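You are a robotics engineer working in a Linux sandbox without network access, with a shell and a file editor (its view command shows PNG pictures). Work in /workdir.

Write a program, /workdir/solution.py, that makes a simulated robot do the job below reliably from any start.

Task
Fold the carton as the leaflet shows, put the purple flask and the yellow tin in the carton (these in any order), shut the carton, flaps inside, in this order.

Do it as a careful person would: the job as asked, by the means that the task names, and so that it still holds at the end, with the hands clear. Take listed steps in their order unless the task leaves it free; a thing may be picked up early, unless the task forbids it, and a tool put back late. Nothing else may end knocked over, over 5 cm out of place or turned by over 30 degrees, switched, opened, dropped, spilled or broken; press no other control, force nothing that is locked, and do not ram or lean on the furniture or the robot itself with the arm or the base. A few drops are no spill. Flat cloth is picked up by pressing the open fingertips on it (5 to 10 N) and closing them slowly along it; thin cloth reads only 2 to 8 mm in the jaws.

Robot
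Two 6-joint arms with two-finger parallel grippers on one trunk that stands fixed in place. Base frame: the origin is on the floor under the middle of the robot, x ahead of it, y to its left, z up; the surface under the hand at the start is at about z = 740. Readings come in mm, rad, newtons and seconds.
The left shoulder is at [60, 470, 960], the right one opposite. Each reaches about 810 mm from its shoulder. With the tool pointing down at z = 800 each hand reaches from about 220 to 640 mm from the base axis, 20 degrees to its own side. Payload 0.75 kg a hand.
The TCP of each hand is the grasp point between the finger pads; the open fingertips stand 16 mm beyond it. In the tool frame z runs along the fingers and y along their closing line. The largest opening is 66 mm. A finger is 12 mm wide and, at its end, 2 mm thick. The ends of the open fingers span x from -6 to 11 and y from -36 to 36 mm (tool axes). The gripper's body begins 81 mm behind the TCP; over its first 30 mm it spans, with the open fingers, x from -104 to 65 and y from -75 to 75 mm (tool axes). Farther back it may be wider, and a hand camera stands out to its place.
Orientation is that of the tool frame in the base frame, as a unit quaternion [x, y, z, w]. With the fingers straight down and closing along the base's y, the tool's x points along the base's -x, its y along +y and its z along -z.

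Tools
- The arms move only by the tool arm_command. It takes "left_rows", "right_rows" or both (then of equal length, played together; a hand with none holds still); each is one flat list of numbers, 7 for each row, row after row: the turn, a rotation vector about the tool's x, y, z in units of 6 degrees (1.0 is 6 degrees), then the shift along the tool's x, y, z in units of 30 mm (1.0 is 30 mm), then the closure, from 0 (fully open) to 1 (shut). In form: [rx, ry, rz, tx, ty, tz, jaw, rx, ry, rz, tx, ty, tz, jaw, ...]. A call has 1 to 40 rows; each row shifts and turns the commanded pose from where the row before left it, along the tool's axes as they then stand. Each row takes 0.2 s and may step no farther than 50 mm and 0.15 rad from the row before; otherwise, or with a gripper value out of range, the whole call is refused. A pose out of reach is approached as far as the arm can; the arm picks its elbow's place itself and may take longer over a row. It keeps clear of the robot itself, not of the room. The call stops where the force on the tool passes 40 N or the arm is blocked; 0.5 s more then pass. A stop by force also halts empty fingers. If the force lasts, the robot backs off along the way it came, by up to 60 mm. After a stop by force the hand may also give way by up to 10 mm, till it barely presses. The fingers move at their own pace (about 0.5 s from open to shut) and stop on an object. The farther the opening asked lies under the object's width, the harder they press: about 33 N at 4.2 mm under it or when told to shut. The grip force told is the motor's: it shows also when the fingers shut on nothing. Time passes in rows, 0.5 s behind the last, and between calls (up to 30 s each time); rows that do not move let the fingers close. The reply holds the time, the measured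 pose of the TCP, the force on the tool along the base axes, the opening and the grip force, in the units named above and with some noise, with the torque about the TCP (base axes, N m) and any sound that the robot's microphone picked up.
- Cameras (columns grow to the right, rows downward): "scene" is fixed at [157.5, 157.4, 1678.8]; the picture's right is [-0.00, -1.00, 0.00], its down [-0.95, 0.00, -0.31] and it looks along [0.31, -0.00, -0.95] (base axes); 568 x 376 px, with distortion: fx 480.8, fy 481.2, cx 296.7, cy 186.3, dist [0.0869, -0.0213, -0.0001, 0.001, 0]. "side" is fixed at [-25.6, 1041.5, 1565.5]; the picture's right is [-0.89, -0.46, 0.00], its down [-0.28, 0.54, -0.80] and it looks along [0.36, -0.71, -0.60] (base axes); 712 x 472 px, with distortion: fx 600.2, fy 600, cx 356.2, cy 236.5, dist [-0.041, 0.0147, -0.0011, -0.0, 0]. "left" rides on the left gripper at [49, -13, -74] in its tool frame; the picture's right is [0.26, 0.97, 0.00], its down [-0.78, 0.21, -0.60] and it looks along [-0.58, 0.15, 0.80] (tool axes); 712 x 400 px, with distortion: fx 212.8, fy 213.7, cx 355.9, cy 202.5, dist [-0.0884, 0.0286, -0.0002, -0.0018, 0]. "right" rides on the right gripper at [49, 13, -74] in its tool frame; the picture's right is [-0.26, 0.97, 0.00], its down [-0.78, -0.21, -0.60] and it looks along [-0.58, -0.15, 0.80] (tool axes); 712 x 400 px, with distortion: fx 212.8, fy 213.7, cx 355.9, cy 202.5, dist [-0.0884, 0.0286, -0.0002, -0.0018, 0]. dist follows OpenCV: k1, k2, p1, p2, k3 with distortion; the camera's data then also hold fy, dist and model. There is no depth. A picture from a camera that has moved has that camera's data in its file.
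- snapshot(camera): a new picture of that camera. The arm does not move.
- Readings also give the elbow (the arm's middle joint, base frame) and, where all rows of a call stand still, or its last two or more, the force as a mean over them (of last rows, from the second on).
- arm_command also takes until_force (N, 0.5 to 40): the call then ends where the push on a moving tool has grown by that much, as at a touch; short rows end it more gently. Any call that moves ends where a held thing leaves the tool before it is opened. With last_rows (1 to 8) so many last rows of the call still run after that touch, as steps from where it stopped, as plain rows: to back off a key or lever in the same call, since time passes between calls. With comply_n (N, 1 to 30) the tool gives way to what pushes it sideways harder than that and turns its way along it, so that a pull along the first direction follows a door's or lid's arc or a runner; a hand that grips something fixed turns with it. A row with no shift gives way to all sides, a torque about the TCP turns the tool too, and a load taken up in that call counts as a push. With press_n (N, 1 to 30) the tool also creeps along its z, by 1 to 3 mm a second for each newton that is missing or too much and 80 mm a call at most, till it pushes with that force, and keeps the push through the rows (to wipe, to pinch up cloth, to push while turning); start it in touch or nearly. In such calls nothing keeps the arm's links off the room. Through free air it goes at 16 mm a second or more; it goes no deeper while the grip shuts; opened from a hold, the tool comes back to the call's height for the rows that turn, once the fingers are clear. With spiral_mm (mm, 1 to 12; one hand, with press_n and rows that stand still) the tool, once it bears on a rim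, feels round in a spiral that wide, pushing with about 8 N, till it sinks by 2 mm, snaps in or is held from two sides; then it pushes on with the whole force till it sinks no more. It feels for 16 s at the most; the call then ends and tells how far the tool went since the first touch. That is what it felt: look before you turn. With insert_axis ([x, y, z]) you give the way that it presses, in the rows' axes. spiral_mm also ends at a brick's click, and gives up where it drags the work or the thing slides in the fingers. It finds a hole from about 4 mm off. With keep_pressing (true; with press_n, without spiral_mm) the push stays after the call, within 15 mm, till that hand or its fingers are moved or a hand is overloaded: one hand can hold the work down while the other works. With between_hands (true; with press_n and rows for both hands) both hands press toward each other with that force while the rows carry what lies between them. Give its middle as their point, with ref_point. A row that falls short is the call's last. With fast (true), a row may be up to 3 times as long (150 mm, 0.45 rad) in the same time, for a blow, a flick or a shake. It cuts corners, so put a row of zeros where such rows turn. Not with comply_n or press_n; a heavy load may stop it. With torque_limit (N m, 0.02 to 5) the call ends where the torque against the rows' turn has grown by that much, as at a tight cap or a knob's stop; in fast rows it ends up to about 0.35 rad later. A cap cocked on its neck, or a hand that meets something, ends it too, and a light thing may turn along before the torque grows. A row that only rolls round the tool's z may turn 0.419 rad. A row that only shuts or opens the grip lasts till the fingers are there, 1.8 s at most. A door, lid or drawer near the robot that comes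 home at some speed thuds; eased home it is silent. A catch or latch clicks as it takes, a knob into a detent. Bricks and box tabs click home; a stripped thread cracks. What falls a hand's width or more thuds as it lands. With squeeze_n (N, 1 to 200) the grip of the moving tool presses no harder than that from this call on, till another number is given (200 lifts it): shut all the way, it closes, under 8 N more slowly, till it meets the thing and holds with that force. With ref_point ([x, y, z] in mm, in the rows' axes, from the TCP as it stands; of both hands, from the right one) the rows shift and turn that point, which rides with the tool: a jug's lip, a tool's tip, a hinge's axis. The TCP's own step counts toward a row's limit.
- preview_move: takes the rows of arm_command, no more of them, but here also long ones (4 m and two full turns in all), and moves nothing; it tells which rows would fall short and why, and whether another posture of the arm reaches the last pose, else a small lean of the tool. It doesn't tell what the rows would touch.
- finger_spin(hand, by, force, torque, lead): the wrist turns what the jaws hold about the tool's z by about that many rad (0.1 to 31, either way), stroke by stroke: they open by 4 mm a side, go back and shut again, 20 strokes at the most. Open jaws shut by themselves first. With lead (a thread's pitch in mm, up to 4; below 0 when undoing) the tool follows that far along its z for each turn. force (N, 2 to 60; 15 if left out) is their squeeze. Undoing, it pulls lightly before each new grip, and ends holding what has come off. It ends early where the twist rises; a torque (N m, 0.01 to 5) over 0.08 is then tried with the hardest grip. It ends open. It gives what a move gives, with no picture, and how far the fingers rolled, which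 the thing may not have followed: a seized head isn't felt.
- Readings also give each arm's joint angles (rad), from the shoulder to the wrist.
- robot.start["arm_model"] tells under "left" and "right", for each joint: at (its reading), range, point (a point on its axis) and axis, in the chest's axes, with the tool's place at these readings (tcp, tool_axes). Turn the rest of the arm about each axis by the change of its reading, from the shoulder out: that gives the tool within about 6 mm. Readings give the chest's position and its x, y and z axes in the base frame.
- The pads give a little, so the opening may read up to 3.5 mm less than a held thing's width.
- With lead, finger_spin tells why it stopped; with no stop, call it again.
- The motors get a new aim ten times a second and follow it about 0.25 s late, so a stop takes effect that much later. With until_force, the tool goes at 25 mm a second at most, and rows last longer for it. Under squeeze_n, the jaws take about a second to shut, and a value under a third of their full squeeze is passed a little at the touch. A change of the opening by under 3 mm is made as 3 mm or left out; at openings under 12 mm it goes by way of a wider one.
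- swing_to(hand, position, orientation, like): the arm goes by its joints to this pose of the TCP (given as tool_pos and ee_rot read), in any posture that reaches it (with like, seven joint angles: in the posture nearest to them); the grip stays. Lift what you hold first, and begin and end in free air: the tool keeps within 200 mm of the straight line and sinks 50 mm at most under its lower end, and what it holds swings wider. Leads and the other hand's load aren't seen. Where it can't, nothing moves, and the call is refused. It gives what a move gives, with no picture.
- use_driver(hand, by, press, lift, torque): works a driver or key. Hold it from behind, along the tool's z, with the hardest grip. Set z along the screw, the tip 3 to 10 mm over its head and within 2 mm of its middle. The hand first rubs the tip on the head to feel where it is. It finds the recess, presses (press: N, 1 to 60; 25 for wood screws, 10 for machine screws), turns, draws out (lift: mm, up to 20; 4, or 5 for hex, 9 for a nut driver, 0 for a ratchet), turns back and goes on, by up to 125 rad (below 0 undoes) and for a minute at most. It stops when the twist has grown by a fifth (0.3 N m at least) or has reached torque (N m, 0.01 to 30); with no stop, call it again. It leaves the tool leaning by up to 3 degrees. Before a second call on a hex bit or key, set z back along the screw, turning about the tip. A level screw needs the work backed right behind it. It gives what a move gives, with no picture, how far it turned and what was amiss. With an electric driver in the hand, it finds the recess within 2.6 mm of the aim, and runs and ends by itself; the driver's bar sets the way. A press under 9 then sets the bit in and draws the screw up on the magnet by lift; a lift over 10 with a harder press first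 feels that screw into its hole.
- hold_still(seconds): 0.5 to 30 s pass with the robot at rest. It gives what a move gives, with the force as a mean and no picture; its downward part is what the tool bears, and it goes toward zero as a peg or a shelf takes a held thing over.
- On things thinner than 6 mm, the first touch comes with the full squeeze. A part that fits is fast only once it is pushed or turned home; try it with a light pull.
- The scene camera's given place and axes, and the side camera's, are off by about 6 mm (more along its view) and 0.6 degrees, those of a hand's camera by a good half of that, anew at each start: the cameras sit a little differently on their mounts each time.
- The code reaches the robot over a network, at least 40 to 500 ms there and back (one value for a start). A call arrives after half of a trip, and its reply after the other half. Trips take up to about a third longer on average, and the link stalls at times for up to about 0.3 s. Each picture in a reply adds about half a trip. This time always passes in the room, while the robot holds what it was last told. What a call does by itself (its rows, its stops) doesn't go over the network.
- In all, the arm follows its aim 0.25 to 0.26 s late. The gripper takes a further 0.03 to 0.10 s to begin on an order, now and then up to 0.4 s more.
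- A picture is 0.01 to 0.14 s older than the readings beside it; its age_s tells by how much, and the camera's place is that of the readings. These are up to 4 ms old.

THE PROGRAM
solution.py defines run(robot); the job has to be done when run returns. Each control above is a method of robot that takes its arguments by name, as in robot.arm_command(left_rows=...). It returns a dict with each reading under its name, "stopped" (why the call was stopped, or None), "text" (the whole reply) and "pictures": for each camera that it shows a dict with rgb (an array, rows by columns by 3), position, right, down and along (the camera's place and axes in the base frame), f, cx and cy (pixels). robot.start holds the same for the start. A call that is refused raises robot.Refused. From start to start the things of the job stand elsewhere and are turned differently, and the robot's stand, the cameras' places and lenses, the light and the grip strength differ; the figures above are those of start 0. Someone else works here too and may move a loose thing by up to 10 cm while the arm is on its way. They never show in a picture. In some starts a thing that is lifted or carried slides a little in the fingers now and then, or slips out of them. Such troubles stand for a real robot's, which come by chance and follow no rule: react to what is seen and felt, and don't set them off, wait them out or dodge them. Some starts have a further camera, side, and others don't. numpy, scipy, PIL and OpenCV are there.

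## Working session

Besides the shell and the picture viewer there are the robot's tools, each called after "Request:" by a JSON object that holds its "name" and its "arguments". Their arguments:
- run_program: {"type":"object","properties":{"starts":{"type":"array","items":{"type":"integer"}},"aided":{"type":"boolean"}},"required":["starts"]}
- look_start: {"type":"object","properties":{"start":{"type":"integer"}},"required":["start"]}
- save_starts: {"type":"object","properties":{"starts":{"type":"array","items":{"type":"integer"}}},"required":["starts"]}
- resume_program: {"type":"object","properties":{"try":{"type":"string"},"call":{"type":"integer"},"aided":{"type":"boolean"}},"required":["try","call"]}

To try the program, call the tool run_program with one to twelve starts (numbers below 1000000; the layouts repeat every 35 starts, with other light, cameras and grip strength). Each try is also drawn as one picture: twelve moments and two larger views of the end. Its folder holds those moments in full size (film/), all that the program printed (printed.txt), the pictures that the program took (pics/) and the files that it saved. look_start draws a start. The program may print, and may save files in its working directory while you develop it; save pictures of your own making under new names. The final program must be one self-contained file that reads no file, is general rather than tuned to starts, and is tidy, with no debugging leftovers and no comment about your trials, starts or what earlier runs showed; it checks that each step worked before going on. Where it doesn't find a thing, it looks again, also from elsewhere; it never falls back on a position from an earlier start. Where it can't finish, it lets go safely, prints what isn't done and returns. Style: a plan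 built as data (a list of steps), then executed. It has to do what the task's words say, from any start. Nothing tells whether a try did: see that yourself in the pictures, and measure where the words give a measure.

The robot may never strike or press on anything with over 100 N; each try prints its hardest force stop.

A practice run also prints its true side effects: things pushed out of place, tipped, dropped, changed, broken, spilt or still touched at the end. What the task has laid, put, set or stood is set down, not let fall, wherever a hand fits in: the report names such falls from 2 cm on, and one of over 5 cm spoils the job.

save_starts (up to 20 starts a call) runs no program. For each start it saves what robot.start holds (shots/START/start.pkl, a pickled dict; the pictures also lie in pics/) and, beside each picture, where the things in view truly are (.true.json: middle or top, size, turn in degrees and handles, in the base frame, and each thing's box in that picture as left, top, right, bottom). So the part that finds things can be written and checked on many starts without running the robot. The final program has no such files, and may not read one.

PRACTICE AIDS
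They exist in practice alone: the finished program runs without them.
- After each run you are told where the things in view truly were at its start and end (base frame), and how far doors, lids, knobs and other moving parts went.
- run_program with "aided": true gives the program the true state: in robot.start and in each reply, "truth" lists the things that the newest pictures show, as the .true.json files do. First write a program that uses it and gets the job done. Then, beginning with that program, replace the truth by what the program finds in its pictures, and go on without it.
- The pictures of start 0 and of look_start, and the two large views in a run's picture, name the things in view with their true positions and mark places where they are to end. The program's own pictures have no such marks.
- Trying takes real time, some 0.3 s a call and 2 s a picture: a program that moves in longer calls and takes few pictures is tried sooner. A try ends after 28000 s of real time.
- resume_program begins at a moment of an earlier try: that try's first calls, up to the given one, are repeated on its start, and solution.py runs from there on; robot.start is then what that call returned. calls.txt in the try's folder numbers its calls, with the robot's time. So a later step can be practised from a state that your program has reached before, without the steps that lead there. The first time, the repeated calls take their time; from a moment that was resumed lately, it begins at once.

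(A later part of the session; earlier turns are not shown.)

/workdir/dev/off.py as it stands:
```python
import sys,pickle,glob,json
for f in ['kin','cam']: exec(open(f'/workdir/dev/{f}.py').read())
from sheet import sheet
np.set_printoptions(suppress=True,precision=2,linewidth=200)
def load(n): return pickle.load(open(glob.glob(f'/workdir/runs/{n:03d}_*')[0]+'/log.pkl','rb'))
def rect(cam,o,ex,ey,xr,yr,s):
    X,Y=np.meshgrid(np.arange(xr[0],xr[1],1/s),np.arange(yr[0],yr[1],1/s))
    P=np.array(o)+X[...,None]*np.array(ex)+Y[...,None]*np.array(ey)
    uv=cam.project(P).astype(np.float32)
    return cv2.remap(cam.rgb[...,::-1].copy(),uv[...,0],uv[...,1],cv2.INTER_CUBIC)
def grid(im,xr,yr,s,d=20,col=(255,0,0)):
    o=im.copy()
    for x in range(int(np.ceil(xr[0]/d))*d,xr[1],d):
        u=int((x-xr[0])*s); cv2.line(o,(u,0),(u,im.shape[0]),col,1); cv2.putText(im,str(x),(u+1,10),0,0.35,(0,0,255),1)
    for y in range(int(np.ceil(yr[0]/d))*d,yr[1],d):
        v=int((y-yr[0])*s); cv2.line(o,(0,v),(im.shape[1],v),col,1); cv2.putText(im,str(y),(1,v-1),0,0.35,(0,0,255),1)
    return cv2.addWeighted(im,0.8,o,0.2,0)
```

```bash
cd /workdir; cat dev/steps.py
```

```text
FINGERTIP = 16.0
HALF = THICK / 2


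class Crease(namedtuple('Crease', 'point out width stiff curl')):
    """A point of a crease and the panel beyond it; stiff is the push at its edge per 100 degrees, curl a strip between."""

    def axes(self, angle):
        return self.out * cos(angle) + Z * sin(angle), Z * cos(angle) - self.out * sin(angle)

    def outside(self, angle, reach):
        """The point of the panel's outer face that far from the crease."""
        along, across = self.axes(angle)
        return self.point + Z * HALF + self.curl * self.axes(angle / 2)[0] + along * reach - across * HALF


class Frame:
    """A place and heading on the table."""

    def __init__(self, x, y, yaw):
        self.x, self.y, self.yaw = x, y, yaw
        self.origin, self.R = np.array([x, y, TABLE]), rot(Z, yaw + 1e-9)

    def __call__(self, *P):
        return self.origin + self.R @ np.array(P[0] if len(P) == 1 else P, float)

    def local(self, P):
        return (P - self.origin) @ self.R


def fingertip(R, way, gap=OPENING):
    """The inner edge of the end of that finger which lies toward way, in the tool's frame."""
    return np.array([2.5, np.sign(R[:, 1] @ way) * gap / 2, FINGERTIP])


class Job:
    def __init__(self, rig):
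        self.rig = rig
        self.left, self.right = rig.arms['left'], rig.arms['right']
        self.holder = None

    def other(self, arm):
        return self.right if arm is self.left else self.left

    def rise(self, arm, height=110):
        P = arm.wish()
        arm.to(force=[0, 0, 0])
        arm.to(np.r_[P[:2], max(P[2], TABLE + height)], step=15)

    def park(self, *arms):
        """Takes hands up and to their own side of the carton."""
        for arm in arms:
            self.rise(arm)
        for arm in arms:
            P = np.array([self.frame.x - 20, self.frame.y + arm.side * 210, TABLE + 150])
            arm.swing(P, attitude(-arm.side * Y, 10, arm.side * Y - X), [2.5, 0, FINGERTIP], OPENING)
            if arm is self.holder:
                self.holder = None

    def hold(self, arm, spot, press=20, tilt=38, gap=OPENING):
        """Presses both fingertips on the carton, coming from the arm's own side."""
        f = self.frame
        R = f.R @ attitude(-arm.side * Y, tilt, arm.side * Y)
        arm.swing(f(*spot, 110), R, [8, 0, FINGERTIP], gap)
        arm.to(f(*spot, 15))
        arm.to(f(*spot, THICK), step=4)
        arm.to(force=-press * Z)
        self.holder, self.press = arm, press

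    def slide(self, arm, spot, target):
        """Slides the carton to target under the fingertips that hold it."""
        f = self.frame
        R = f.R.T @ arm.pose(arm.aim)[1]
        arm.to(force=-12 * Z)
        way = target(*spot, 0) - f(*spot, 0)
        arm.to(force=-12 * Z + 4 * way / max(np.linalg.norm(way), 5), twist=.35 * np.clip((target.yaw - f.yaw) / 3, -1, 1))
        arm.to(target(*spot, THICK), target.R @ R, step=6, rows=abs(target.yaw - f.yaw) / 2)
        arm.wait(2)
        arm.to(force=-self.press * Z)

    def approach_edge(self, arm, c, camera):
        R = self.frame.R @ attitude(c.out, -5, camera)
        P = self.frame(c.outside(0, c.width + 5))
        arm.swing(P + 90 * Z, R, fingertip(R, self.frame.R @ c.out), OPENING)
        arm.to(P + 25 * Z)

    def prise(self, arm, c, camera, peak=30, extra=0.0):
        """Lifts a flat panel a little: one finger pins the card, the other squeezes the edge and the hand rolls."""
        f, out = self.frame, self.frame.R @ c.out
        edge = f(c.outside(0, c.width))

        def hand(roll, gap, way):
            R = f.R @ attitude(c.out, roll + extra, camera)
            return R, fingertip(R, way, gap), gap
        arm.to(edge + 5 * out + 8 * Z, *hand(-5, OPENING, out))
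        arm.to(edge + 5 * out, step=4)
        arm.to(force=-4 * Z)
        arm.to(edge, force=-4 * Z - 4 * out, step=2)
        arm.to(force=-18 * Z - 4 * out)
        for k in range(1, 7):
            arm.to(edge, *hand(-5 + .8 * k, OPENING - 3.2 * k, out))
            arm.wait(2)
            self.rig.play(squeeze_n=11)
            if DEBUG: show(self, f'k{k} {arm.opening:.1f}/{arm.gap:.1f}', arm)
            if arm.opening > arm.gap + 1.2:
                break
        gripped = arm.opening > arm.gap + 1.2
        show(self, f'scan k{k} {arm.opening:.1f}/{arm.gap:.1f}', arm)
        if gripped:
            pin = c.outside(0, c.width - arm.opening) + Z * THICK
            arm.clench, extra = arm.opening - 10, extra - 5 + .8 * k + 2.2
            for angle in range(0, peak + 1, 6):
                v = c.outside(angle, c.width) - pin
                roll = math.degrees(math.atan2(v[2], v @ c.out)) + .4 * (angle == 0)
                arm.to(f(pin), *hand(roll, np.linalg.norm(v), -out), force=-20 * Z - 8 * out, rows=2)
            arm.wait(10)
            self.rig.play()
            gripped = arm.opening > arm.clench + 1.5
            show(self, f'prised {arm.opening:.1f}/{arm.gap:.1f}', arm)
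        arm.clench = OPENING
        arm.to(gap=OPENING, force=-6 * Z, rows=3)
        arm.to(edge + 5 * out + (4 + c.width * sin(peak)) * Z, force=[0, 0, 0], tip=hand(0, OPENING, out)[1])
        arm.to(edge + 6 * out + 8 * Z, *hand(-5, OPENING, out))
        self.rig.play(squeeze_n=200)
        return gripped

    def sweep(self, arm, c, hand, first, last):
        """Carries a raised panel from one angle to another with a fingertip that comes from under its edge."""
        f, rising = self.frame, last > first
        most = c.width / 2 - 6
        for angle in np.linspace(first, last, int(abs(last - first) / 7) + 2):
            along, across = c.axes(angle)
            depth = np.interp(angle, [45, 80], [min(c.outside(first, c.width)[2], most), most])
            P = c.outside(angle, c.width) - depth * (Z + c.out * .17 if angle < 80 else along)
            force = c.stiff * angle / 100 * across - np.interp(angle, [10, 40, 75], [5, 4, 0]) * along
            arm.to(f(P), *hand(angle), force=f.R @ force * rising, step=6)

    def overbend(self, arm, c, hand, first, peak):
        """Bends a raised panel so far past its place, and so long, that it springs back to that place."""
        f = self.frame
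        self.holder.to(force=-self.press * Z + 3 * f.R @ c.out)
        arm.to(f(c.outside(0, c.width + 6) + 8 * Z), *hand(first))
        arm.to(f(c.outside(0, c.width + 4) + Z), step=3)
        self.sweep(arm, c, hand, first, peak)
        self.rig.play()
        show(self, 'peak', arm, self.holder)
        self.rig.pause(5)
        show(self, 'held', arm)
        self.sweep(arm, c, hand, peak, .55 * peak)
        arm.to(arm.wish() + f.R @ c.out * 6)
        self.rise(arm, 70)
        self.holder.to(force=-self.press * Z)
        self.rig.play()
        show(self, 'done', arm)

    def open_hand(self, c, camera):
        def hand(angle):
            R = self.frame.R @ rot(np.cross(camera, Z), np.interp(angle, [15, 70], [0, 15])) @ attitude(-c.out, 6, camera)
            return R, fingertip(R, self.frame.R @ c.out), OPENING
        return hand

    def shut_hand(self, c, camera):
        def hand(angle):
            R = self.frame.R @ attitude(-c.out, np.interp(angle, [30, 100], [30, 40]), camera)
            return R, fingertip(R, -self.frame.R @ c.out, 6), 3
        return hand

    def lift(self, arm, c, camera, peak=30, extra=0):
        self.approach_edge(arm, c, camera)
        self.rig.play()
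        self.look(arm)
        for _ in range(3):
            gripped = self.prise(arm, c, camera, peak, extra)
            self.look(arm)
            show(self, f'released {gripped}', arm)
            if gripped: break
        if not gripped and type(self.rig.robot.robot).__name__ != 'Mock': raise Trouble('no grip')

    def fold_side(self, s, arm, station):
        holder = self.other(arm)
        spot = (-20 * s, 25 * holder.side)
        self.hold(holder, spot)
        if station:
            self.slide(holder, spot, station)
        self.rig.play()
        self.look(holder)
        show(self, 'slid', holder)
        c, camera = Crease(np.array([81.5 * s, 25 * arm.side, 0]), s * X, 38, 4.5, 0), holder.side * Y
        self.lift(arm, c, camera)
        self.overbend(arm, c, self.open_hand(c, camera), 10, 143)

    def curl_front(self):
        arm, c = self.right, Crease(np.array([0, -112, 0]), -Y, 35, 2.8, 7)
        self.lift(arm, c, -X, 48)
        hand = self.shut_hand(c, -X)
        arm.to(self.frame(c.outside(0, c.width + 12) + 45 * Z))
        arm.swing(self.frame(c.outside(0, c.width + 12) + 40 * Z), *hand(0))
        self.hold(self.left, (0, -78), tilt=42, gap=30)
        self.rig.play()
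        self.look(arm)
        show(self, 'holding', self.left)
        self.overbend(arm, c, hand, 15, 135)

    def close_front(self):
        arm, f = self.right, self.frame
        wall = Crease(np.array([0, -74, 0]), -Y, 38, 4.5, 0)

        def hand(tilt, gap):
            R = f.R @ attitude(Y, tilt, -X)
            return R, fingertip(R, -f.R[:, 1], gap), gap
        arm.to(f(0, -165, 70))
        arm.swing(f(0, -165, 45), *hand(40, OPENING))
        arm.to(f(0, -130, 10))
        arm.to(f(0, -120, 1), step=4)
        arm.to(f(0, -107, 1), force=f.R @ [0, 2, 0], step=4)
        self.rig.play()
        show(self, 'under', arm)
        for angle in range(20, 93, 8):
            depth = np.interp(angle, [20, 46], [12, 0])
            P = wall.outside(angle, np.interp(angle, [20, 46], [38, 26])) + depth * np.array([0, sin(44), -cos(44)])
            arm.to(f(P), *hand(np.interp(angle, [40, 92], [40, 58]), OPENING), force=f.R @ wall.axes(angle)[1] * angle / 15, step=5)
        arm.to(f(0, -75.4, 28), *hand(58, 44), rows=3)
        self.rig.play(squeeze_n=14)
        show(self, 'up', arm, self.left)
        for low, tilt, gap, push, down in ((28, 44, 37, 5, 2), (28, 26, 31, 3, 7), (27, 10, 29, 3, 9), (22, 0, 29, 3, 9), (14, -3, 29, 4, 7), (6, -3, 29, 4, 3)):
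            arm.to(f(0, -75.4 - max(-tilt, 0) * .5, low), *hand(tilt, gap), force=f.R @ [0, push, -down], rows=4)
            self.rig.play(squeeze_n=200)
            show(self, f'roll t{tilt:.0f} op{arm.opening:.1f}/{gap:.1f}', arm)
        for gap in (20, 14, 10):
            arm.to(f(0, -76.5, 6), *hand(-3, gap), force=f.R @ [0, 3, -1], rows=3)
            arm.wait(2)
            self.rig.play()
            show(self, f'shut op{arm.opening:.1f}/{gap}', arm)
        arm.clench = 0
        arm.wait(6)
        self.rig.play()
        show(self, f'hard op{arm.opening:.1f}', arm)
        self.rig.robot.snapshot(camera='right'); keep(self)
        arm.clench = OPENING
        for gap in (14, 20, 50):
            arm.to(gap=gap, force=[0, 0, 0], rows=3)
            self.rig.play()
            show(self, f'open op{arm.opening:.1f}', arm)
        arm.to(f(0, -95, 14))
        arm.to(f(0, -100, 70))
        self.rig.play()
        show(self, 'done', arm)

    def fold_ear(self, s, t, peak=153):
        arm = self.left if t > 0 else self.right
        R = self.frame.R @ rot(Y, 6 * (s < 0)) @ attitude(-t * Y, 18, -t * Y)

        def move(angle, wide=0):
            pivot = np.array([s * np.interp(angle, [90, 130], [86, 82]), t * 71, 22])
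            along, across = t * Y * cos(angle) - s * X * sin(angle), -t * Y * sin(angle) - s * X * cos(angle)
            P = pivot + along * (34 - .105 * angle) - across * 7.4 + s * X * (2.5 + wide)
            gap = np.interp(angle, [112, 140], [94, 82.4]) - s * P[0] if angle > 90 else 20 + angle / 9
            return self.frame(P), R, fingertip(R, -s * self.frame.R[:, 0], gap), gap
        P, *hand = move(0, 12)
        arm.swing(P + 70 * Z, *hand)
        arm.to(P, step=12)
        self.rig.play()
        self.look(arm)
        for angle in np.linspace(0, peak, 16):
            arm.to(*move(angle))
        self.rig.play()
        show(self, 'ear peak %.1f' % arm.opening, arm)
        self.rig.pause(5)
        for angle in (140, 125, 112, 112, 95, 85):
            arm.to(*move(angle))
        self.rise(arm, 80)
        self.rig.play()
        show(self, 'done', arm)

    def fold_wing(self, s, peak, extra=0):
        arm, c = self.left, Crease(np.array([77 * s, 195, 0]), s * X, 29.5, 4.5, 0)
        self.lift(arm, c, -Y, 30, extra)
        self.overbend(arm, c, self.open_hand(c, -Y), 10, peak)

    def fold_flap(self, peak):
        arm, c = self.left, Crease(np.array([0, 250, 0]), Y, 30, 5, 0)
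        self.lift(arm, c, -X)
        hand = self.shut_hand(c, -X)
        arm.to(self.frame(c.outside(0, c.width + 12) + 45 * Z))
        arm.swing(self.frame(c.outside(0, c.width + 12) + 40 * Z), *hand(0))
        self.overbend(arm, c, hand, 10, peak)
```

```bash
cd /workdir; cat dev/s_lid.py; echo ------; cat dev/s_tuck.py; echo ------; cat dev/s1.py; echo -----; cat dev/s2.py; echo ------; cat dev/devkit.py; echo -----; cat dev/mock.py; echo -----; cat dev/t1.py; echo ----; cat dev/b.sh dev/lib.py
```

```text
RESUME = (39, 118)
def script(job, rig, s, L, R):
    f = job.frame
    def hand(tilt, gap=OPENING, way=1):
        Rm = f.R @ attitude(-Y, tilt, -X)
        return Rm, fingertip(Rm, way * f.R[:, 1], gap), gap
    def ang(tag, *arms):
        rig.play(); show(job, tag, *(arms or [L])); print('    ', *[f"{k}={s.truth[k]['now']:.0f}" for k in ('back', 'lid', 'flap', 'wing+', 'wing-', 'bear+', 'bear-') if s.truth[k]['n'] == s.n])
    back = Crease(np.array([0, 74, 0]), Y, 38, 4.5, 0)
    def lidpoint(b, a, r, d):
        along, across = back.axes(a)
        return back.point + Z * HALF + 38 * back.axes(b)[0] + r * along + d * across
    def flappoint(b, a, flap, r, d):
        along, across = back.axes(a + flap)
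        return lidpoint(b, a, 138, 0) + r * along + d * across
    for sg in (1, -1):
        c = Crease(np.array([77 * sg, 195, 0]), sg * X, 29.5, 4.5, 0); h = job.open_hand(c, -Y)
        L.to(L.wish() + f.R @ [0, 60, 0]); L.to(f(c.outside(0, c.width + 6) + 50 * Z + 60 * Y), *h(10)); L.to(f(c.outside(0, c.width + 6) + 50 * Z)); L.wait(2); job.overbend(L, c, h, 60, 145)
    keep(job)
    if min(s.truth['wing+']['now'], s.truth['wing-']['now']) < 85 and type(s.robot).__name__ != 'Mock': return
    job.fold_flap(88)
    job.rise(R, 80); job.hold(R, (0, 0), gap=50); rig.play(); job.look(); f = job.frame; keep(job)
    tcp = np.array([2.5, 0, 0]); fl = 52
    L.swing(f(flappoint(0, 0, fl, 70, 0)), hand(90 - fl)[0], tcp, 26); L.to(f(flappoint(0, 0, fl, 25, 0)), step=10); L.to(gap=0); L.wait(4); ang('pinch')
    for a in range(4, 61, 4):
        L.to(f(flappoint(.8 * a, a, fl, 25, 0)), hand(90 - fl - a)[0], force=f.R @ back.axes(a)[0] * np.interp(a, [0, 20], [2, 5]), step=10)
    ang('pull'); rig.pause(3)
    for a in range(56, 27, -4):
        L.to(f(flappoint(.95 * a, a, fl, 25, 0)), hand(90 - fl - a)[0], force=[0, 0, 0], step=10)
    L.wait(2); rig.play(); L.to(gap=36); L.wait(3); rig.play(); L.to(L.wish() - 50 * L.pose()[1][:, 2]); ang('let go'); keep(job)
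    job.rise(R, 70); Rr = f.R @ attitude(Y, 42, -Y); tip = np.array([2.5, 0, 16])
    P = np.array([-81.5, -22, 20]); zr = f.R.T @ Rr[:, 2]
    R.to(f(P - 55 * zr), Rr, tip, 24); R.to(f(P), step=8); R.wait(2); rig.play(); R.to(gap=0); R.wait(4); R.to(force=-6 * Z)
    L.to(f(0, 295, 150)); L.swing(f(0, 300, 80), *hand(46, 0)); L.to(f(0, 285, 20)); ang('ready')
    def push(a):
        b = min(.85 * a, 90)
        L.to(f(lidpoint(b, a, 138 - 18 * cos(max(67 - a, 0)), -HALF - 2 - 18 * sin(max(67 - a, 0)))), step=14)
    for a in range(14, 147, 6):
        push(a)
    ang('a 146'); rig.pause(4)
    if s.truth['lid']['now'] < 49 and type(s.robot).__name__ != 'Mock': return
    R.to(force=[0, 0, 0]); R.wait(1); rig.play(); R.to(gap=24); R.wait(3); rig.play(); R.to(f(P - 70 * zr), step=12); R.to(f(-60, -160, 70)); ang('holder off')
    for a in (152, 158, 162):
        L.to(f(lidpoint(90, a, 110, -HALF - 2)), force=-Z * 2, step=5)
    Rr = f.R @ attitude(Y, 45, -X)
    R.swing(f(0, -140, 95), Rr, tip, 0); ang('a 162'); job.look(); f = job.frame; keep(job)
    for fl in (28, 40, 52, 64, 76, 88, 98):
        R.to(f(flappoint(90, 162, fl, 19, -3.4)), step=12 if fl == 28 else 4)
    ang('tuck', R)
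    for a in (165, 168, 171):
        L.to(f(lidpoint(90, a, 110, -HALF - 2)), force=-Z * 3, step=3)
        R.to(f(flappoint(90, a, 98, np.interp(a, [162, 171], [19, 12]), -3.4)), step=3); rig.align()
    ang('a 171', L, R)
    R.to(f(0, -90, 60), step=8); R.to(f(0, -130, 70)); ang('R off')
    for a in (174, 177, 180):
        L.to(f(lidpoint(90, a, 110, -HALF - 2)), force=-Z * np.interp(a, [171, 180], [3, 9]), step=3)
    ang('shut'); rig.pause(5); ang('held'); keep(job)
    job.rise(L, 100); ang('off'); rig.pause(10); ang('later'); keep(job)
------
RESUME = (52, 155)
def script(job, rig, s, L, R):
    f = job.frame
    def ang(tag, *arms):
        rig.play(); show(job, tag, *(arms or [L])); print('    ', *[f"{k}={s.truth[k]['now']:.0f}" for k in ('back', 'lid', 'flap', 'wing+', 'wing-', 'bear+', 'bear-') if s.truth[k]['n'] == s.n])
    back = Crease(np.array([0, 74, 0]), Y, 38, 4.5, 0)
    def lidpoint(b, a, r, d):
        along, across = back.axes(a)
        return back.point + Z * HALF + 38 * back.axes(b)[0] + r * along + d * across
    def flappoint(b, a, flap, r, d):
        along, across = back.axes(a + flap)
        return lidpoint(b, a, 138, 0) + r * along + d * across
    def hand(tilt, gap, way):
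        Rm = f.R @ attitude(Y, tilt, -X)
        return Rm, fingertip(Rm, way * f.R[:, 1], gap), gap
    P = flappoint(90, 162, 50, 19, -HALF)
    R.to(f(P + [0, -10, 20]), *hand(42, 24, -1)); R.to(f(P), step=4); R.wait(2); ang('takeover', L, R)
    L.to(force=[0, 0, 0]); L.to(f(0, 0, 110)); L.to(f(0, 95, 75)); L.to(f(0, 88, 32)); ang('behind', L, R); job.look(); f = job.frame
    L.to(f(0, 75.4, 32), step=3); L.wait(2); ang('backstop', L, R); keep(job)
    for fl in (58, 66, 74, 82, 90, 98, 102):
        H = (fl - 52) * .07
        R.to(f(flappoint(90, 162, fl, 19, -HALF)), force=f.R @ [0, H, -1], step=4); L.to(force=f.R @ [0, -H, 0]); rig.align()
        if fl == 74: ang('half', L, R)
    ang('tuck', L, R); s.snapshot(camera='right')
    for a in (164, 166, 168, 170):
        R.to(f(flappoint(90, a, 102, 19, -HALF)), step=3)
    ang('a 170', L, R); keep(job)
    for a, tilt in ((172, 30), (174, 20), (176, 10), (178, 5), (180, 0)):
        R.to(f(lidpoint(90, a, 124, -HALF)), *hand(tilt, 24, 1), force=[0, 0, -2 - (a - 172) * .7], step=3); L.to(force=[0, 0, 0]); rig.align()
    ang('shut', L, R); rig.pause(3); keep(job)
    L.to(f(0, 100, 40)); job.rise(L, 100); ang('L off')
    job.rise(R, 140); ang('off', R); rig.pause(20); ang('later'); keep(job)
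------
RESUME = (52, 155)
def script(job, rig, s, L, R):
    f = job.frame
    def ang(tag, *arms):
        rig.play(); show(job, tag, *(arms or [L])); print('    ', *[f"{k}={s.truth[k]['now']:.0f}" for k in ('back', 'lid', 'flap', 'wing+', 'wing-', 'bear+', 'bear-') if s.truth[k]['n'] == s.n])
    back = Crease(np.array([0, 74, 0]), Y, 38, 4.5, 0)
    def lidpoint(b, a, r, d):
        along, across = back.axes(a)
        return back.point + Z * HALF + 38 * back.axes(b)[0] + r * along + d * across
    def flappoint(b, a, flap, r, d):
        along, across = back.axes(a + flap)
        return lidpoint(b, a, 138, 0) + r * along + d * across
    def hand(tilt, gap, way):
        Rm = f.R @ attitude(Y, tilt, -X)
        return Rm, fingertip(Rm, way * f.R[:, 1], gap), gap
    P = flappoint(90, 162, 50, 19, -HALF)
    R.to(f(P + [0, -10, 20]), *hand(42, 24, -1)); R.to(f(P), step=4); R.wait(2); ang('takeover', L, R)
    L.to(force=[0, 0, 0]); L.to(f(0, 0, 110)); L.to(f(0, 95, 75)); L.to(f(0, 88, 32)); ang('behind', L, R); job.look(); f = job.frame
    L.to(f(0, 75.4, 32), step=3); L.wait(2); ang('backstop', L, R); keep(job)
    for fl in (58, 66, 74, 82, 90, 98, 102):
        H = (fl - 52) * .07
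        R.to(f(flappoint(90, 162, fl, 19, -HALF)), force=f.R @ [0, H, -1], step=4); L.to(force=f.R @ [0, -H, 0]); rig.align()
        if fl == 74: ang('half', L, R)
    ang('tuck', L, R); s.snapshot(camera='right')
    for a in (164, 166, 168, 170):
        R.to(f(flappoint(90, a, 102, 19, -HALF)), step=3)
    ang('a 170', L, R); keep(job)
    for a, tilt in ((172, 30), (174, 20), (176, 10), (178, 5), (180, 0)):
        R.to(f(lidpoint(90, a, 124, -HALF)), *hand(tilt, 24, 1), force=[0, 0, -2 - (a - 172) * .7], step=3); L.to(force=[0, 0, 0]); rig.align()
    ang('shut', L, R); rig.pause(3); keep(job)
    L.to(f(0, 100, 40)); job.rise(L, 100); ang('L off')
    job.rise(R, 140); ang('off', R); rig.pause(20); ang('later'); keep(job)
-----
RESUME = (18, 6)
def script(job, rig, s, L, R):
    arm = R; hinge, out, w = np.array([81.5, -35, 0]), X, 38
    def pose(th, a, d):
        v = np.array([a + w * cos(th) + HALF * sin(th), HALF + w * sin(th) - HALF * cos(th) - THICK])
        gap = math.sqrt(v @ v - d * d); roll = math.degrees(math.atan2(v[1], v[0]) - math.atan2(d, gap))
        Rm = job.frame.R @ attitude(out, roll, -Y)
        return job.frame(hinge - out * a + Z * THICK), Rm, fingertip(Rm, -job.frame.R @ out, gap), gap
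    def rep(tag):
        r = s.log[-1]['r']; show(job, f"{tag} op{arm.opening:.1f}/{arm.gap:.1f} g{r[arm.name + '_grasp_force']:.1f}", arm)
    f = job.frame; a = 23
    P, Rm, tip, gap = pose(0, a, 0)
    arm.to(P, step=4); arm.to(force=-20 * Z)
    arm.to(P, Rm, tip, gap); arm.bite = 6; arm.to(force=-20 * Z - 3 * f.R @ out); arm.wait(4)
    for th in range(5, 31, 5): arm.to(*pose(th, a, 0), rows=2)
    rig.play(squeeze_n=11); rep('prised')
    arm.wait(8)
    arm.bite = 0; arm.to(gap=66, rows=3)
    d = 6; P, Rm, tip, gap = pose(12, a, d)
    arm.to(P, Rm, fingertip(Rm, -f.R @ out), 66, rows=3); rig.play(); rep('seated')
    arm.to(P, Rm, tip, gap); arm.bite = 12; arm.wait(3); rig.play(squeeze_n=8); rep('squeeze')
    a = 21
    for th in (30, 50): arm.to(*pose(th, a, d), rows=4)
    arm.wait(10); rig.play(); rep('B1'); d = 15
    arm.to(*pose(24, a, d), rows=6); rig.play(); rep('back')
    for th in (50, 75): arm.to(*pose(th, a, d), rows=4)
    rig.play(); rep('B2'); keep(job)
    for th, a, d in ((78, 15, 23), (82, 9, 29), (86, 4, 34), (90, 1.4, 36.6)):
        arm.to(*pose(th, a, d), force=-10 * Z, rows=3); rig.play(squeeze_n=14); rep(f'{th} roll{np.degrees(np.arccos(-arm.pose()[1][2, 2])):.0f}')
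    def grip(th, r):
        Rm = f.R @ attitude(out, th - 90, -Y)
        return f(hinge + Z * HALF + r * (out * cos(th) + Z * sin(th))), Rm
    arm.to(*grip(90, 5), tip=[2.5, 0, 16], gap=3, rows=2); arm.bite = 3; arm.wait(3); rig.play(squeeze_n=200); rep('pinched')
    arm.to(force=-5 * Z)
    for th in (105, 120, 132, 140):
        arm.to(*grip(th, 7), rows=4); rig.play(); rep(th)
    rig.pause(6); rep('held')
    for th in (110, 85): arm.to(*grip(th, 7), rows=4)
    arm.bite = 0; arm.to(force=[0, 0, 0], gap=30, rows=3); job.rise(arm, 70); rig.play(); s.snapshot(camera='scene'); show(job, 'end'); keep(job)
------
import pickle, glob
SHORT = {'right side': 'side+', 'left side': 'side-', 'right front ear': 'fear+', 'left front ear': 'fear-', 'right back ear': 'bear+', 'left back ear': 'bear-', 'front wall': 'front', 'wall top': 'top', 'inner wall': 'inner', 'back wall': 'back', 'lid': 'lid', 'right lid wing': 'wing+', 'left lid wing': 'wing-', 'lid flap': 'flap'}
DEBUG = False
class Spy:
    """counts calls, keeps the truth and a log"""
    def __init__(s, robot):
        s.robot, s.n, s.log, s.truth, s.Refused, s.start, s.rig, s.peak = robot, 0, [], {}, robot.Refused, robot.start, None, 0
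        s.note(robot.start)
    def note(s, r):
        for t in r.get('truth') or []: s.truth[SHORT.get(t['name'][7:], t['name'])] = dict(t, n=s.n)
    def __getattr__(s, name):
        def call(**kw):
            r = getattr(s.robot, name)(**kw); s.n += 1; s.note(r)
            s.log.append(dict(n=s.n, call=name, kw=kw, r=r, q={h: a.q for h, a in s.rig.arms.items()} if s.rig else None, gap={h: a.opening for h, a in s.rig.arms.items()} if s.rig else None))
            if 'left_wrist_force' in r: s.grip = {h: r[h + '_grasp_force'] for h in HANDS}; s.clock = r['clock']; s.peak = max(s.peak, *[np.linalg.norm(r[h + '_wrist_force']) for h in HANDS])
            for l in r.get('text', '').split('\n') if name != 'snapshot' else []:
                if l and not l.startswith(('left_', 'right_', 'chest', 'clock')) and 'joints allow' not in l: print('   !', s.n, l[:160])
            return r
        return call
    def state(s):
        t = s.truth['carton']
        return "C%.0f,%.0f,%.0f y%.0f t%.0f " % (*t['centre'], t['yaw'], t['tilt']) + ' '.join(f"{k}={s.truth[k]['now']:.0f}{'' if s.truth[k]['n'] == s.n else '?'}" for k in SHORT.values() if k in s.truth and abs(s.truth[k]['now']) > 1.5 and (abs(s.truth[k]['now'] - s.truth.get('_' + k, 0)) > 1.5))
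    def mark(s):
        for k in SHORT.values():
            if k in s.truth and abs(s.truth[k]['now'] - s.truth.get('_' + k, 0)) > 1.5: s.truth['_' + k] = s.truth[k]['now']
def fmt(v): return '(' + ' '.join('%.1f' % x for x in v) + ')'
def show(job, tag, *arms):
    s = job.rig.robot; t = s.truth['carton']; o, C = np.r_[t['centre'][:2], 740], rot(Z, t['yaw'])
    print(s.n, tag, *[f"{a.name[0]}{fmt(C.T @ (a.where() - o))} e{fmt(C.T @ (a.where() - a.wish()))} F{fmt(C.T @ a.felt())}" for a in arms], s.state(), 'g%.0f' % s.grip[arms[0].name] if arms else '', 'pk%.0f' % s.peak); s.mark(); s.peak = 0
def keep(job):
    s = job.rig.robot
    pickle.dump(dict(n=s.n, truth=s.truth, arms={h: {k: v for k, v in a.__dict__.items() if k != 'chain'} for h, a in job.rig.arms.items()}, job=job.dump()), open(f'state{s.n}.pkl', 'wb'))
def restore(job, run, n):
    st = pickle.load(open(glob.glob(f'/workdir/runs/{run:03d}_*')[0] + f'/state{n}.pkl', 'rb')); s = job.rig.robot
    s.n, s.truth = st['n'], st['truth']
    for h, a in job.rig.arms.items(): a.__dict__.update(st['arms'][h]); a.sent = st['arms'][h].get('sent') or (*a.command, 0)
    job.undump(st['job'])
    if type(s.robot).__name__ == 'Mock': s.robot.load(job.rig)
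-----
"""contact-free stand-in for the robot: catches crashes and reach problems before a real try"""
import sys,pickle,glob,json,os,runpy,numpy as np
from scipy.spatial.transform import Rotation as Rot
exec(open('/workdir/dev/kin.py').read())
class Mock:
    rig=None
    class Refused(Exception): pass
    def __init__(s,st):
        s.start=pickle.load(open(f'/workdir/shots/{st}/start.pkl','rb'))
        s.truth=json.load(open(f'/workdir/shots/{st}/pics/000_scene.true.json'))
        if isinstance(s.truth,dict): s.truth=s.truth['things']
        s.start['truth']=s.truth; s.start.setdefault('text','')
        s.ch={h:Chain(s.start['arm_model'][h],np.array([0,0,960.])) for h in('left','right')}
        s.q={h:np.array(s.start[h+'_joint angles'])[JOINTS] for h in s.ch}; s.cmd={h:s.ch[h].forward(s.q[h]) for h in s.ch}; s.t=0; s.jaw={h:0 for h in s.ch}
    def load(s,b):
        for h,a in b.arms.items(): s.q[h]=a.q.copy(); s.cmd[h]=a.sent[:2]
    def reply(s):
        r={k:v for k,v in s.start.items() if k not in('pictures','arm_model')}; r.update(text='',stopped=None,clock=s.t,pictures={})
        for h in s.ch:
            p,R=s.ch[h].forward(s.q[h]); r[h+'_joint angles']=np.insert(getattr(s.rig.arms[h],'aim',s.q[h]) if s.rig else s.q[h],2,0).tolist(); r[h+'_tool_pos']=p.tolist(); r[h+'_ee_rot']=Rot.from_matrix(R).as_quat().tolist(); r[h+'_opening']=s.rig.arms[h].gap if s.rig else 66
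        return r
    def swing_to(s,hand,position,orientation,like=None):
        s.cmd[hand]=(np.array(position),Rot.from_quat(orientation).as_matrix()); s.q[hand],e=s.ch[hand].inverse(*s.cmd[hand],np.array(like)[JOINTS] if like else s.q[hand]); s.t+=3; return s.reply()
    def arm_command(s,left_rows=None,right_rows=None,**kw):
        for h,rows in(('left',left_rows),('right',right_rows)):
            if rows is None: continue
            rows=np.reshape(rows,(-1,7)); assert len(rows)<=40; n=len(rows)
            for r in rows:
                p,R=s.cmd[h]; assert np.linalg.norm(r[:3])*np.radians(6)<=.15 and np.linalg.norm(r[3:6])*30<=50 and 0<=r[6]<=1,(h,r)
                s.cmd[h]=(p+R@r[3:6]*30,R@Rot.from_rotvec(np.radians(6)*r[:3]).as_matrix()); q,e=s.ch[h].inverse(*s.cmd[h],s.q[h]); s.jaw[h]=r[6]
                if e>1: print('MOCK: out of reach',h,q.round(2))
                if np.abs(q-s.q[h]).max()>.3: print('MOCK: joint jump',h,(q-s.q[h]).round(2),q.round(2))
                s.q[h]=q
        s.t+=.2*n+.8; return s.reply()
    def hold_still(s,seconds): s.t+=seconds; return s.reply()
    def snapshot(s,camera): return dict(pictures={camera:s.start['pictures'].get(camera)},truth=s.truth)
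if __name__=='__main__':
    os.makedirs('/workdir/tmp/mock',exist_ok=True); os.chdir('/workdir/tmp/mock')
    m=Mock(int(sys.argv[1])); runpy.run_path('/workdir/solution.py')['run'](m); print('mock time',m.t)
-----
def look(self, arm=None):
    s = self.rig.robot
    if s.truth['carton']['n'] != s.n: s.snapshot(camera='scene')
    t = s.truth['carton']; self.frame = Frame(*t['centre'][:2], t['yaw'])
Job.look = look
Job.dump = lambda self: dict(holder=self.holder and self.holder.name, press=getattr(self, 'press', 20))
def undump(self, d): self.holder = self.rig.arms.get(d['holder']); self.press = d['press']
Job.undump = undump
def run(robot):
    s = Spy(robot); rig = s.rig = Rig(s, pickle.load(open('/workdir/shots/4/start.pkl', 'rb'))); job = Job(rig)
    if type(robot).__name__ == 'Mock':
        robot.rig = rig; slide = job.slide
        def slid(arm, spot, T): slide(arm, spot, T); [t.update(centre=[T.x, T.y, 741], yaw=T.yaw) for t in robot.truth if t['name'] == 'carton']
        job.slide = slid
    try:
        if RESUME: restore(job, *RESUME)
        else:
            rig.read(robot.start); RES = pickle.load(open('/workdir/tmp/res.pkl', 'rb'))
            for h, a in rig.arms.items(): a.offset = RES[4, h][0][:6]; rig.anchor(a)
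            job.look(); job.park(job.left, job.right); rig.play()
        s.snapshot(camera='scene'); job.look()
        script(job, rig, s, job.left, job.right)
    finally:
        pickle.dump(s.log, open('log.pkl', 'wb'))
----
#!/bin/bash
# build an experiment and run it on the mock
cd /workdir/dev; cat kin.py model.py arm.py devkit.py steps.py t1.py $1 > ../solution.py; python3 mock.py ${2:-4} 2>&1 | grep -E "MOCK|mock|Error|Trouble|line " | tail -8
import sys,pickle,glob,json,time
for f in sorted(glob.glob('/workdir/src/[1-9]_*.py')): exec(compile(open(f).read(),f,'exec'))
sys.path.insert(0,'/workdir/dev')
from sheet import sheet
np.set_printoptions(suppress=True,precision=2,linewidth=200)
def shot(st):
    d=pickle.load(open(f'/workdir/shots/{st}/start.pkl','rb'));T={}
    for f in glob.glob(f'/workdir/shots/{st}/pics/*.true.json'):
        t=json.load(open(f)); t=t if isinstance(t,list) else t['things']
        for x in t: T[x['name']]=x
    return d,T
def tf(t): return Frame(*t['centre'][:2],t['yaw'])
def overlay(view,thing,frame,angles=None,twist=None,im=None,col=(0,0,255)):
    if im is None: im=np.clip(view.rgb[...,::-1],0,255).astype(np.uint8).copy()
    for u in view.project(frame(thing.shape(angles)[1]),twist):
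        if abs(u).max()<2000: cv2.circle(im,tuple(np.round(u*8).astype(int).tolist()),5,col,-1,cv2.LINE_AA,3)
    return im
def classes(v):
    im=np.zeros((*v.size,3),np.uint8)
    for m,c in((v.pale,(200,200,200)),(v.table,(0,130,0)),(v.card,(0,110,220)),(v.yellow,(0,255,255)),(v.purple,(255,0,200))): im[m]=c
    return im
```

```bash
cd /workdir; echo ------; cat tmp/pnp.py; echo -----; cat tmp/t.py; echo ----; cat dev/fit0.py; cat dev/fit1.py
```

```text
------
exec(open('/workdir/dev/lib.py').read())
FINGER=np.array([(x,y,z) for z,xs,ys in((16,(-3,8),(0,2)),(-50,(-15,22),(-3,38)),(-75,(-25,22),(-5,45))) for x in xs for y in ys],float)
c=Thing('carton',blank());out={}
for st in [4,19,12,7]:
    L=pickle.load(open(f'/workdir/runs/006_start{st}/log.pkl','rb'));out[st]=[];s=''
    for e in [e for e in L if e['kind']=='pic' and e['cam'] in('left','right')]:
        h=e['cam'];r=e['r'];p=np.array(r[h+'_tool_pos']);R=Rot.from_quat(r[h+'_ee_rot']).as_matrix()
        t0=time.time();v=View(e['pic'],None,[p+((FINGER+[0,r[h+'_opening']/2,0])*[1,s_,1])@R.T for s_ in(1,-1)])
        t=tf([t for t in e['truth'] if t['name']=='carton'][0]).moved(8,-8,1)
        f=fit(v,c,t,c.angles,np.diag([15]*3+[.07]*3),np.zeros(3),{},steps=(6,6,4,3,2,1,1,.5,.5))
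        pc,Rc=v.twisted(f.twist);D=np.diag([15]*3+[.07]*3);cov=D@np.linalg.inv(f.information)[:6,:6]@D
        out[st].append(dict(h=h,r=r,p0=v.p,R0=v.R,p=t.local(pc),R=Rc@t.R,cov=cov,t=t,agreed=f.agreed,denied=f.denied))
        s+='%d/%d '%(f.agreed,f.denied)
    print(st,s,time.time()-t0)
pickle.dump([(st,[{k:(v if k!='t' else (v.x,v.y,v.yaw)) for k,v in e.items()} for e in o]) for st,o in out.items()],open('/workdir/tmp/pnp.pkl','wb'))
-----
exec(open('/workdir/dev/lib.py').read())
d0,_=shot(0);CH={h:Chain(d0['arm_model'][h],np.array([0,0,960.])) for h in HANDS}
def bundle(D,guess,sq,extra=False):
    sig=np.r_[np.tile(np.r_[np.radians([1.2,.8,.8,2.5,1.2,2.5]),[3.5]*3,[.006]*3],2),15,15,1.5]
    for e in D:
        p,R,J,_=CH[e['h']].forward(e['q']);J=np.vstack([J[:3]+np.cross(J[3:].T,R@e['mp']).T,J[3:]]);e['J']=J
        e['W']=np.linalg.inv(np.linalg.cholesky(e['cov']*.3+J*sq**2@J.T+np.diag([.2]*3+[.001]*3)**2))
    def err(x,e):
        y=x[:12] if e['h']=='left' else x[12:24];f=guess.moved(*x[24:])
        p,R=CH[e['h']].forward(e['q']+y[:6]+FLEX*e['g'])[:2]
        return np.r_[p+R@(e['mp']+y[6:9])-f(e['p']),cv2.Rodrigues(R@(spun(y[9:])@e['mR']).T@e['R']@f.R.T)[0].ravel()]
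    r=least_squares(lambda z:np.concatenate([e['W']@err(z*sig,e) for e in D]+[z]),np.zeros(27),loss='soft_l1',f_scale=2)
    return r.x*sig,np.sqrt(np.diag(np.linalg.inv(r.jac.T@r.jac)))*sig,err
rng=np.random.default_rng(0)
for st,D in pickle.load(open('/workdir/tmp/pnp.pkl','rb')):
    D=[e for e in D if e['agreed']>50 and e['denied']<.1*e['agreed']]
    for e in D:
        ch=CH[e['h']];e['q']=np.array(e['r'][e['h']+'_joint angles'])[JOINTS];e['g']=ch.weight(e['q']);p,R=ch.forward(e['q'])[:2];e['mp']=R.T@(e['p0']-p);e['mR']=e['R0']@R
    guess=Frame(*D[0]['t']);sq=np.radians([.1,.1,.1,.3,.2,.8])
    t0=time.time();x,sd,err=bundle(D,guess,sq);print(st,len(D),'frame err',x[24:]+[8,-8,1],sd[24:],'%.1fs'%(time.time()-t0))
    for k,h in enumerate(HANDS):
        E=np.array([np.linalg.solve(e['J'],err(x,e)) for e in D if e['h']==h]);E2=np.array([err(x,e) for e in D if e['h']==h])
        print('  ',h,np.degrees(x[k*12:k*12+6]),'mount',x[k*12+6:k*12+9],'sd',sd[k*12+6:k*12+9],'joint res',np.degrees(1.48*np.median(abs(E),0)),'pos',1.48*np.median(abs(E2[:,:3]),0))
    for n in(6,10):
        out=[]
        for _ in range(4):
            S=[e for h in HANDS for e in rng.permutation([e for e in D if e['h']==h])[:n]];y,_,_=bundle(S,guess,sq)
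            for e in D:
                k=12*(e['h']=='right');tips=[guess.moved(*v[24:]).local((lambda p,R,*_:p+R@TIP)(*CH[e['h']].forward(e['q']+v[k:k+6]))) for v in(x,y)];out.append(tips[0]-tips[1])
        print('   subset',n,np.sqrt((np.array(out)**2).mean(0)))
----
from off import *
exec(open('/workdir/dev/model.py').read())
from scipy.optimize import least_squares

def edge_samples(step=4.0):
    out=[]
    for name,(_,_,_,poly) in PANELS.items():
        poly=np.array(poly,float)
        for i,(a,b) in enumerate(zip(poly,np.roll(poly,-1,0))):
            L=np.linalg.norm(b-a)
            if L<5: continue
            d=(b-a)/L; n=max(1,int((L-3)/step))
            for s in (np.arange(n)+.5)/n*(L-3)+1.5:
                p=a+d*s; nn=np.array([d[1],-d[0]])
                q=p+nn*4
                if any(cv2.pointPolygonTest(np.array(P[3],np.float32),tuple(q),False)>=0 for P in PANELS.values()): continue
                out.append((name,i,p,d,nn))
    for sg in (1,-1):
        poly=np.array([(sg*x,y) for x,y in [(27,-69),(27,-65),(63,-65),(63,-69)]][::sg],float)
        for i,(a,b) in enumerate(zip(poly,np.roll(poly,-1,0))):
            L=np.linalg.norm(b-a);d=(b-a)/L; n=max(1,int((L-3)/step))
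            for s in (np.arange(n)+.5)/n*(L-3)+1.5: out.append(('slot%d'%sg,i,a+d*s,d,np.array([d[1],-d[0]])))
    return out
S=edge_samples()
SP=np.array([s[2] for s in S]);SD=np.array([s[3] for s in S]);SN=np.array([s[4] for s in S])

def classify(rgb,uv):
    f=cv2.GaussianBlur(rgb.astype(np.float32),(0,0),0.8)+3
    uv=np.round(uv).astype(int);uv=uv[(uv>=0).all(1)&(uv[:,0]<f.shape[1])&(uv[:,1]<f.shape[0])]
    c=f[uv[:,1],uv[:,0]];c=c[(c[:,0]>110)&(c[:,0]>c[:,1])&(c[:,1]>1.1*c[:,2])]
    ref=np.median(c,0) if len(c)>5 else np.array([220,185,135.])
    f=f/ref.astype(np.float32)
    r=np.log(f[...,0]/f[...,1]);b=np.log(f[...,2]/f[...,1])
    card=(r>-0.13)&(r<0.2)&(b<0.16)&(b>-0.35)&(f[...,0]>0.45)
    table=(r<-0.2)&(f[...,1]>.3)&(b<0.42)
    return card,table,f*200

GP=np.array([(x,y) for x in range(-100,101,10) for y in range(-140,261,10) if abs(x)<70 or abs(y)<100],float)
def fit(cam,o,C,verbose=False):
    card,table,f=classify(cam.rgb,cam.project(o+np.c_[GP,0*GP[:,0]]@C.T))
    card=card.astype(np.float32);table=table.astype(np.float32)
    feat=(f[...,0]-0.5*f[...,1]).astype(np.float32)
    p0,R0=cam.p.copy(),cam.R.copy()
    def setx(x):
        cam.R=R0@Rot.from_rotvec(x[3:]).as_matrix().T; cam.p=p0+x[:3]
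    W=lambda P,z: o+np.c_[P,np.broadcast_to(z,len(P))]@C.T
    x=np.zeros(6)
    for h,N in [(4,22),(4,14),(3,10),(2,9),(1,9),(1,6),(.5,10),(.5,10)]:
        setx(x)
        facing=((cam.p-W(SP,0))*(np.c_[SN,0*SN[:,0]]@C.T)).sum(1)>0
        z=np.where(facing,0,THICK);P=W(SP,z)
        uv=cam.project(P);t=cam.project(W(SP+SD,z))-uv;t/=np.linalg.norm(t,axis=1)[:,None]+1e-9
        n=np.c_[t[:,1],-t[:,0]];n*=np.sign(((cam.project(W(SP+SN,z))-uv)*n).sum(1))[:,None]
        k=np.arange(-N-5,N+6)*h
        L=(uv[:,None]+n[:,None]*k[None,:,None]).astype(np.float32)
        g=lambda im:cv2.remap(im,L[...,0],L[...,1],cv2.INTER_LINEAR,borderValue=0)
        c,tb,ft=g(card),g(table),g(feat)
        M=2*N+1
        ins=sum(c[:,j:j+M] for j in range(0,3))/3; outs=sum(tb[:,j:j+M] for j in range(8,11))/3
        grad=ft[:,4:4+M]-ft[:,6:6+M]
        sc=np.maximum(grad,0)*(ins>.6)*(outs>.6)*np.exp(-.3*(np.arange(-N,N+1)/N)**2)
        j=sc.argmax(1);I=np.arange(len(j));ok=(sc[I,j]>3)&(j>0)&(j<M-1)&(((P-cam.p)@cam.R[2])>20)
        j=np.clip(j,1,M-2);a,b_,c_=grad[I,j-1],grad[I,j],grad[I,j+1]
        off=(j-N+np.clip(.5*(a-c_)/np.minimum(a-2*b_+c_,-1e-6),-1,1))*h
        tgt=uv+n*off[:,None]
        def res(x):
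            setx(x);return np.r_[((cam.project(P[ok])-tgt[ok])*n[ok]).sum(1)/max(h*1.5,.7),x[:3]/15,x[3:]/.07]
        r=least_squares(res,x,loss='cauchy',x_scale=[10]*3+[.05]*3);x=r.x
    setx(x);e=((cam.project(P)-tgt)*n).sum(1)
    cov=np.linalg.inv(r.jac.T@r.jac)
    return dict(x=x,ok=ok,e=e,tgt=tgt,z=z,n2=n,cov=cov,uv=cam.project(P))
def frame(truth):
    t=[t for t in truth if t['name']=='carton'][0]
    return np.r_[t['centre'][:2],740.],turn([0,0,1],np.radians(t['yaw']))
if __name__=='__main__':
    out={};ims=[]
    for st in [4,19,12,7]:
        L=pickle.load(open(f'/workdir/runs/006_start{st}/log.pkl','rb'));out[st]=[]
        for e in L:
            if e['kind']=='pic' and e['cam'] in('left','right'):
                cam=Camera(e['pic']);o,C=frame(e['truth']);p0,R0=cam.p.copy(),cam.R.copy()
                r=fit(cam,o,C);r.update(p=cam.p,R=cam.R,p0=p0,R0=R0,o=o,C=C,r=e['r'],cam=e['cam'],n=e['n'],K=cam.K,dist=cam.dist);out[st].append(r)
                if st==99: print(e['n'],e['cam'],o[:2],r['ok'].sum(),'med %.2f'%np.median(np.abs(r['e'][r['ok']])),r['x'][:3].round(1),np.degrees(r['x'][3:]).round(1),np.sqrt(np.diag(r['cov'])[:3]).round(1))
                if e['n']%30==5:
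                    im=cam.rgb[...,::-1].copy()
                    for u,k in zip(r['uv'],r['ok']):
                        if abs(u).max()<2000: cv2.circle(im,tuple(np.round(u).astype(int).tolist()),1,(0,0,255) if k else (255,0,0),-1)
                    ims.append(im)
    import collections
    acc=collections.defaultdict(list)
    for st in out:
        for r in out[st]:
            cam=Camera(dict(rgb=0,position=r['p'],right=r['R'][0],down=r['R'][1],along=r['R'][2],f=r['K'][0,0],fy=r['K'][1,1],cx=r['K'][0,2],cy=r['K'][1,2],dist=r['dist']))
            W=lambda P: r['o']+np.c_[P,r['z']]@r['C'].T
            sc=((cam.project(W(SP+SN))-cam.project(W(SP)))*r['n2']).sum(1)
            for i in np.where(r['ok']&(sc>0.8)&(abs(r['e'])<4))[0]: acc[S[i][:2]].append((-r['e'][i]/sc[i],r['z'][i]))
    for k,v in sorted(acc.items()):
        v=np.array(v);m=v[:,1]>0
        print(k,len(v),'top %.2f bottom %.2f'%(np.median(v[m,0]) if m.any() else 9,np.median(v[~m,0]) if (~m).any() else 9),end=' ; ')
    pickle.dump(out,open('/workdir/tmp/cal.pkl','wb'))
    sheet(ims[:9],'/workdir/tmp/s.png',3,520)
from off import *
from scipy.optimize import least_squares
cal=pickle.load(open('/workdir/tmp/cal.pkl','rb'))
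d0=pickle.load(open('/workdir/shots/0/start.pkl','rb'))
CH={h:Chain(d0['arm_model'][h],np.array([0,0,960.])) for h in('left','right')}
def grav(ch,q):
    p,R,J,pts=ch.forward(q,True)
    ax=J[3:].T; sh,el,wr=pts[1],pts[2],pts[4]
    ms=[(1,.8,sh+.74*(el-sh)),(2,.79,el+.35*(wr-el)),(3,.32,el+.84*(wr-el)),(4,.41,wr+R[:,2]*47),(5,.75,wr+R[:,2]*95-R[:,0]*12)]
    return np.array([sum(np.dot(ax[j],np.cross(c-pts[j],[0,0,-9.81*m]))/1000 for k,m,c in ms if k>=j) for j in range(6)])
if __name__=='__main__':
  RES={}
  for st in cal:
    L=pickle.load(open(f'/workdir/runs/006_start{st}/log.pkl','rb'))
    for h in CH:
        ch=CH[h];D=[e for e in cal[st] if e['cam']==h and e['ok'].sum()>45]
        for e in D:
            e['q']=np.array(e['r'][h+'_joint angles'])[JOINTS];e['g']=grav(ch,e['q'])
            mv=[m for m in L if m['n']==e['n']-1][0];qc,_=ch.inverse(*mv['cmd'][h],e['q']);qb,_=ch.inverse(*mv['paths'][h][max(-2,-len(mv['paths'][h]))][:2],qc);e['s']=np.tanh((qc-qb)/.01)
            p,R=ch.forward(e['q']);e['mp']=R.T@(e['p0']-p);e['mR']=e['R0']@R
            e['W']=np.linalg.cholesky(np.linalg.inv(e['cov']*.25+np.diag([.3**2]*3+[.001**2]*3))).T
        def pred(x,e):
            p,R=ch.forward(e['q']+x[:6]+np.radians([0,-.025,.06,.1,.05,0])*e['g']+x[6:12]*e['g']+x[12:18]*e['s'])
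            return p+R@(e['mp']+x[18:21]),Rot.from_rotvec(x[21:24]).as_matrix()@e['mR']@R.T
        def err(x,e):
            p,R=pred(x,e);Z=turn([0,0,1],x[26]+1e-12)
            return np.r_[p-(e['o']+Z@(e['p']-e['o'])+[x[24],x[25],0]),rotvec(R.T@e['R']@Z.T)]
        for use in ([0,0],):
            sig=np.r_[[.04]*6,np.array([.01,.01,.01,.05,.05,.05])*max(use[0],1e-4),np.ones(6)*.02*max(use[1],1e-4),[3]*3,[.006]*3,.4,.4,.005]
            r=least_squares(lambda z:np.concatenate([e['W']@err(z*sig,e) for e in D]+[z]),np.zeros(27),loss='soft_l1');x=r.x*sig
            E=np.array([err(x,e) for e in D if np.sqrt(np.trace(e['cov'][:3,:3]))<2])
            print(st,h,len(D),use,'cost %.0f'%r.cost,'rms',np.sqrt((E[:,:3]**2).mean(0)).round(1),np.degrees(np.sqrt((E[:,3:]**2).mean(0))).round(2))
            RES[st,h]=(x,D[0]['mp'],D[0]['mR'])
            if use[1]: print('      off',np.degrees(x[:6]).round(1),'flex',np.degrees(x[6:12]).round(2),'play',np.degrees(x[12:18]).round(1),'mount',x[18:21].round(1),np.degrees(x[21:24]).round(1))
  pickle.dump(RES,open('/workdir/tmp/res.pkl','wb'))
```

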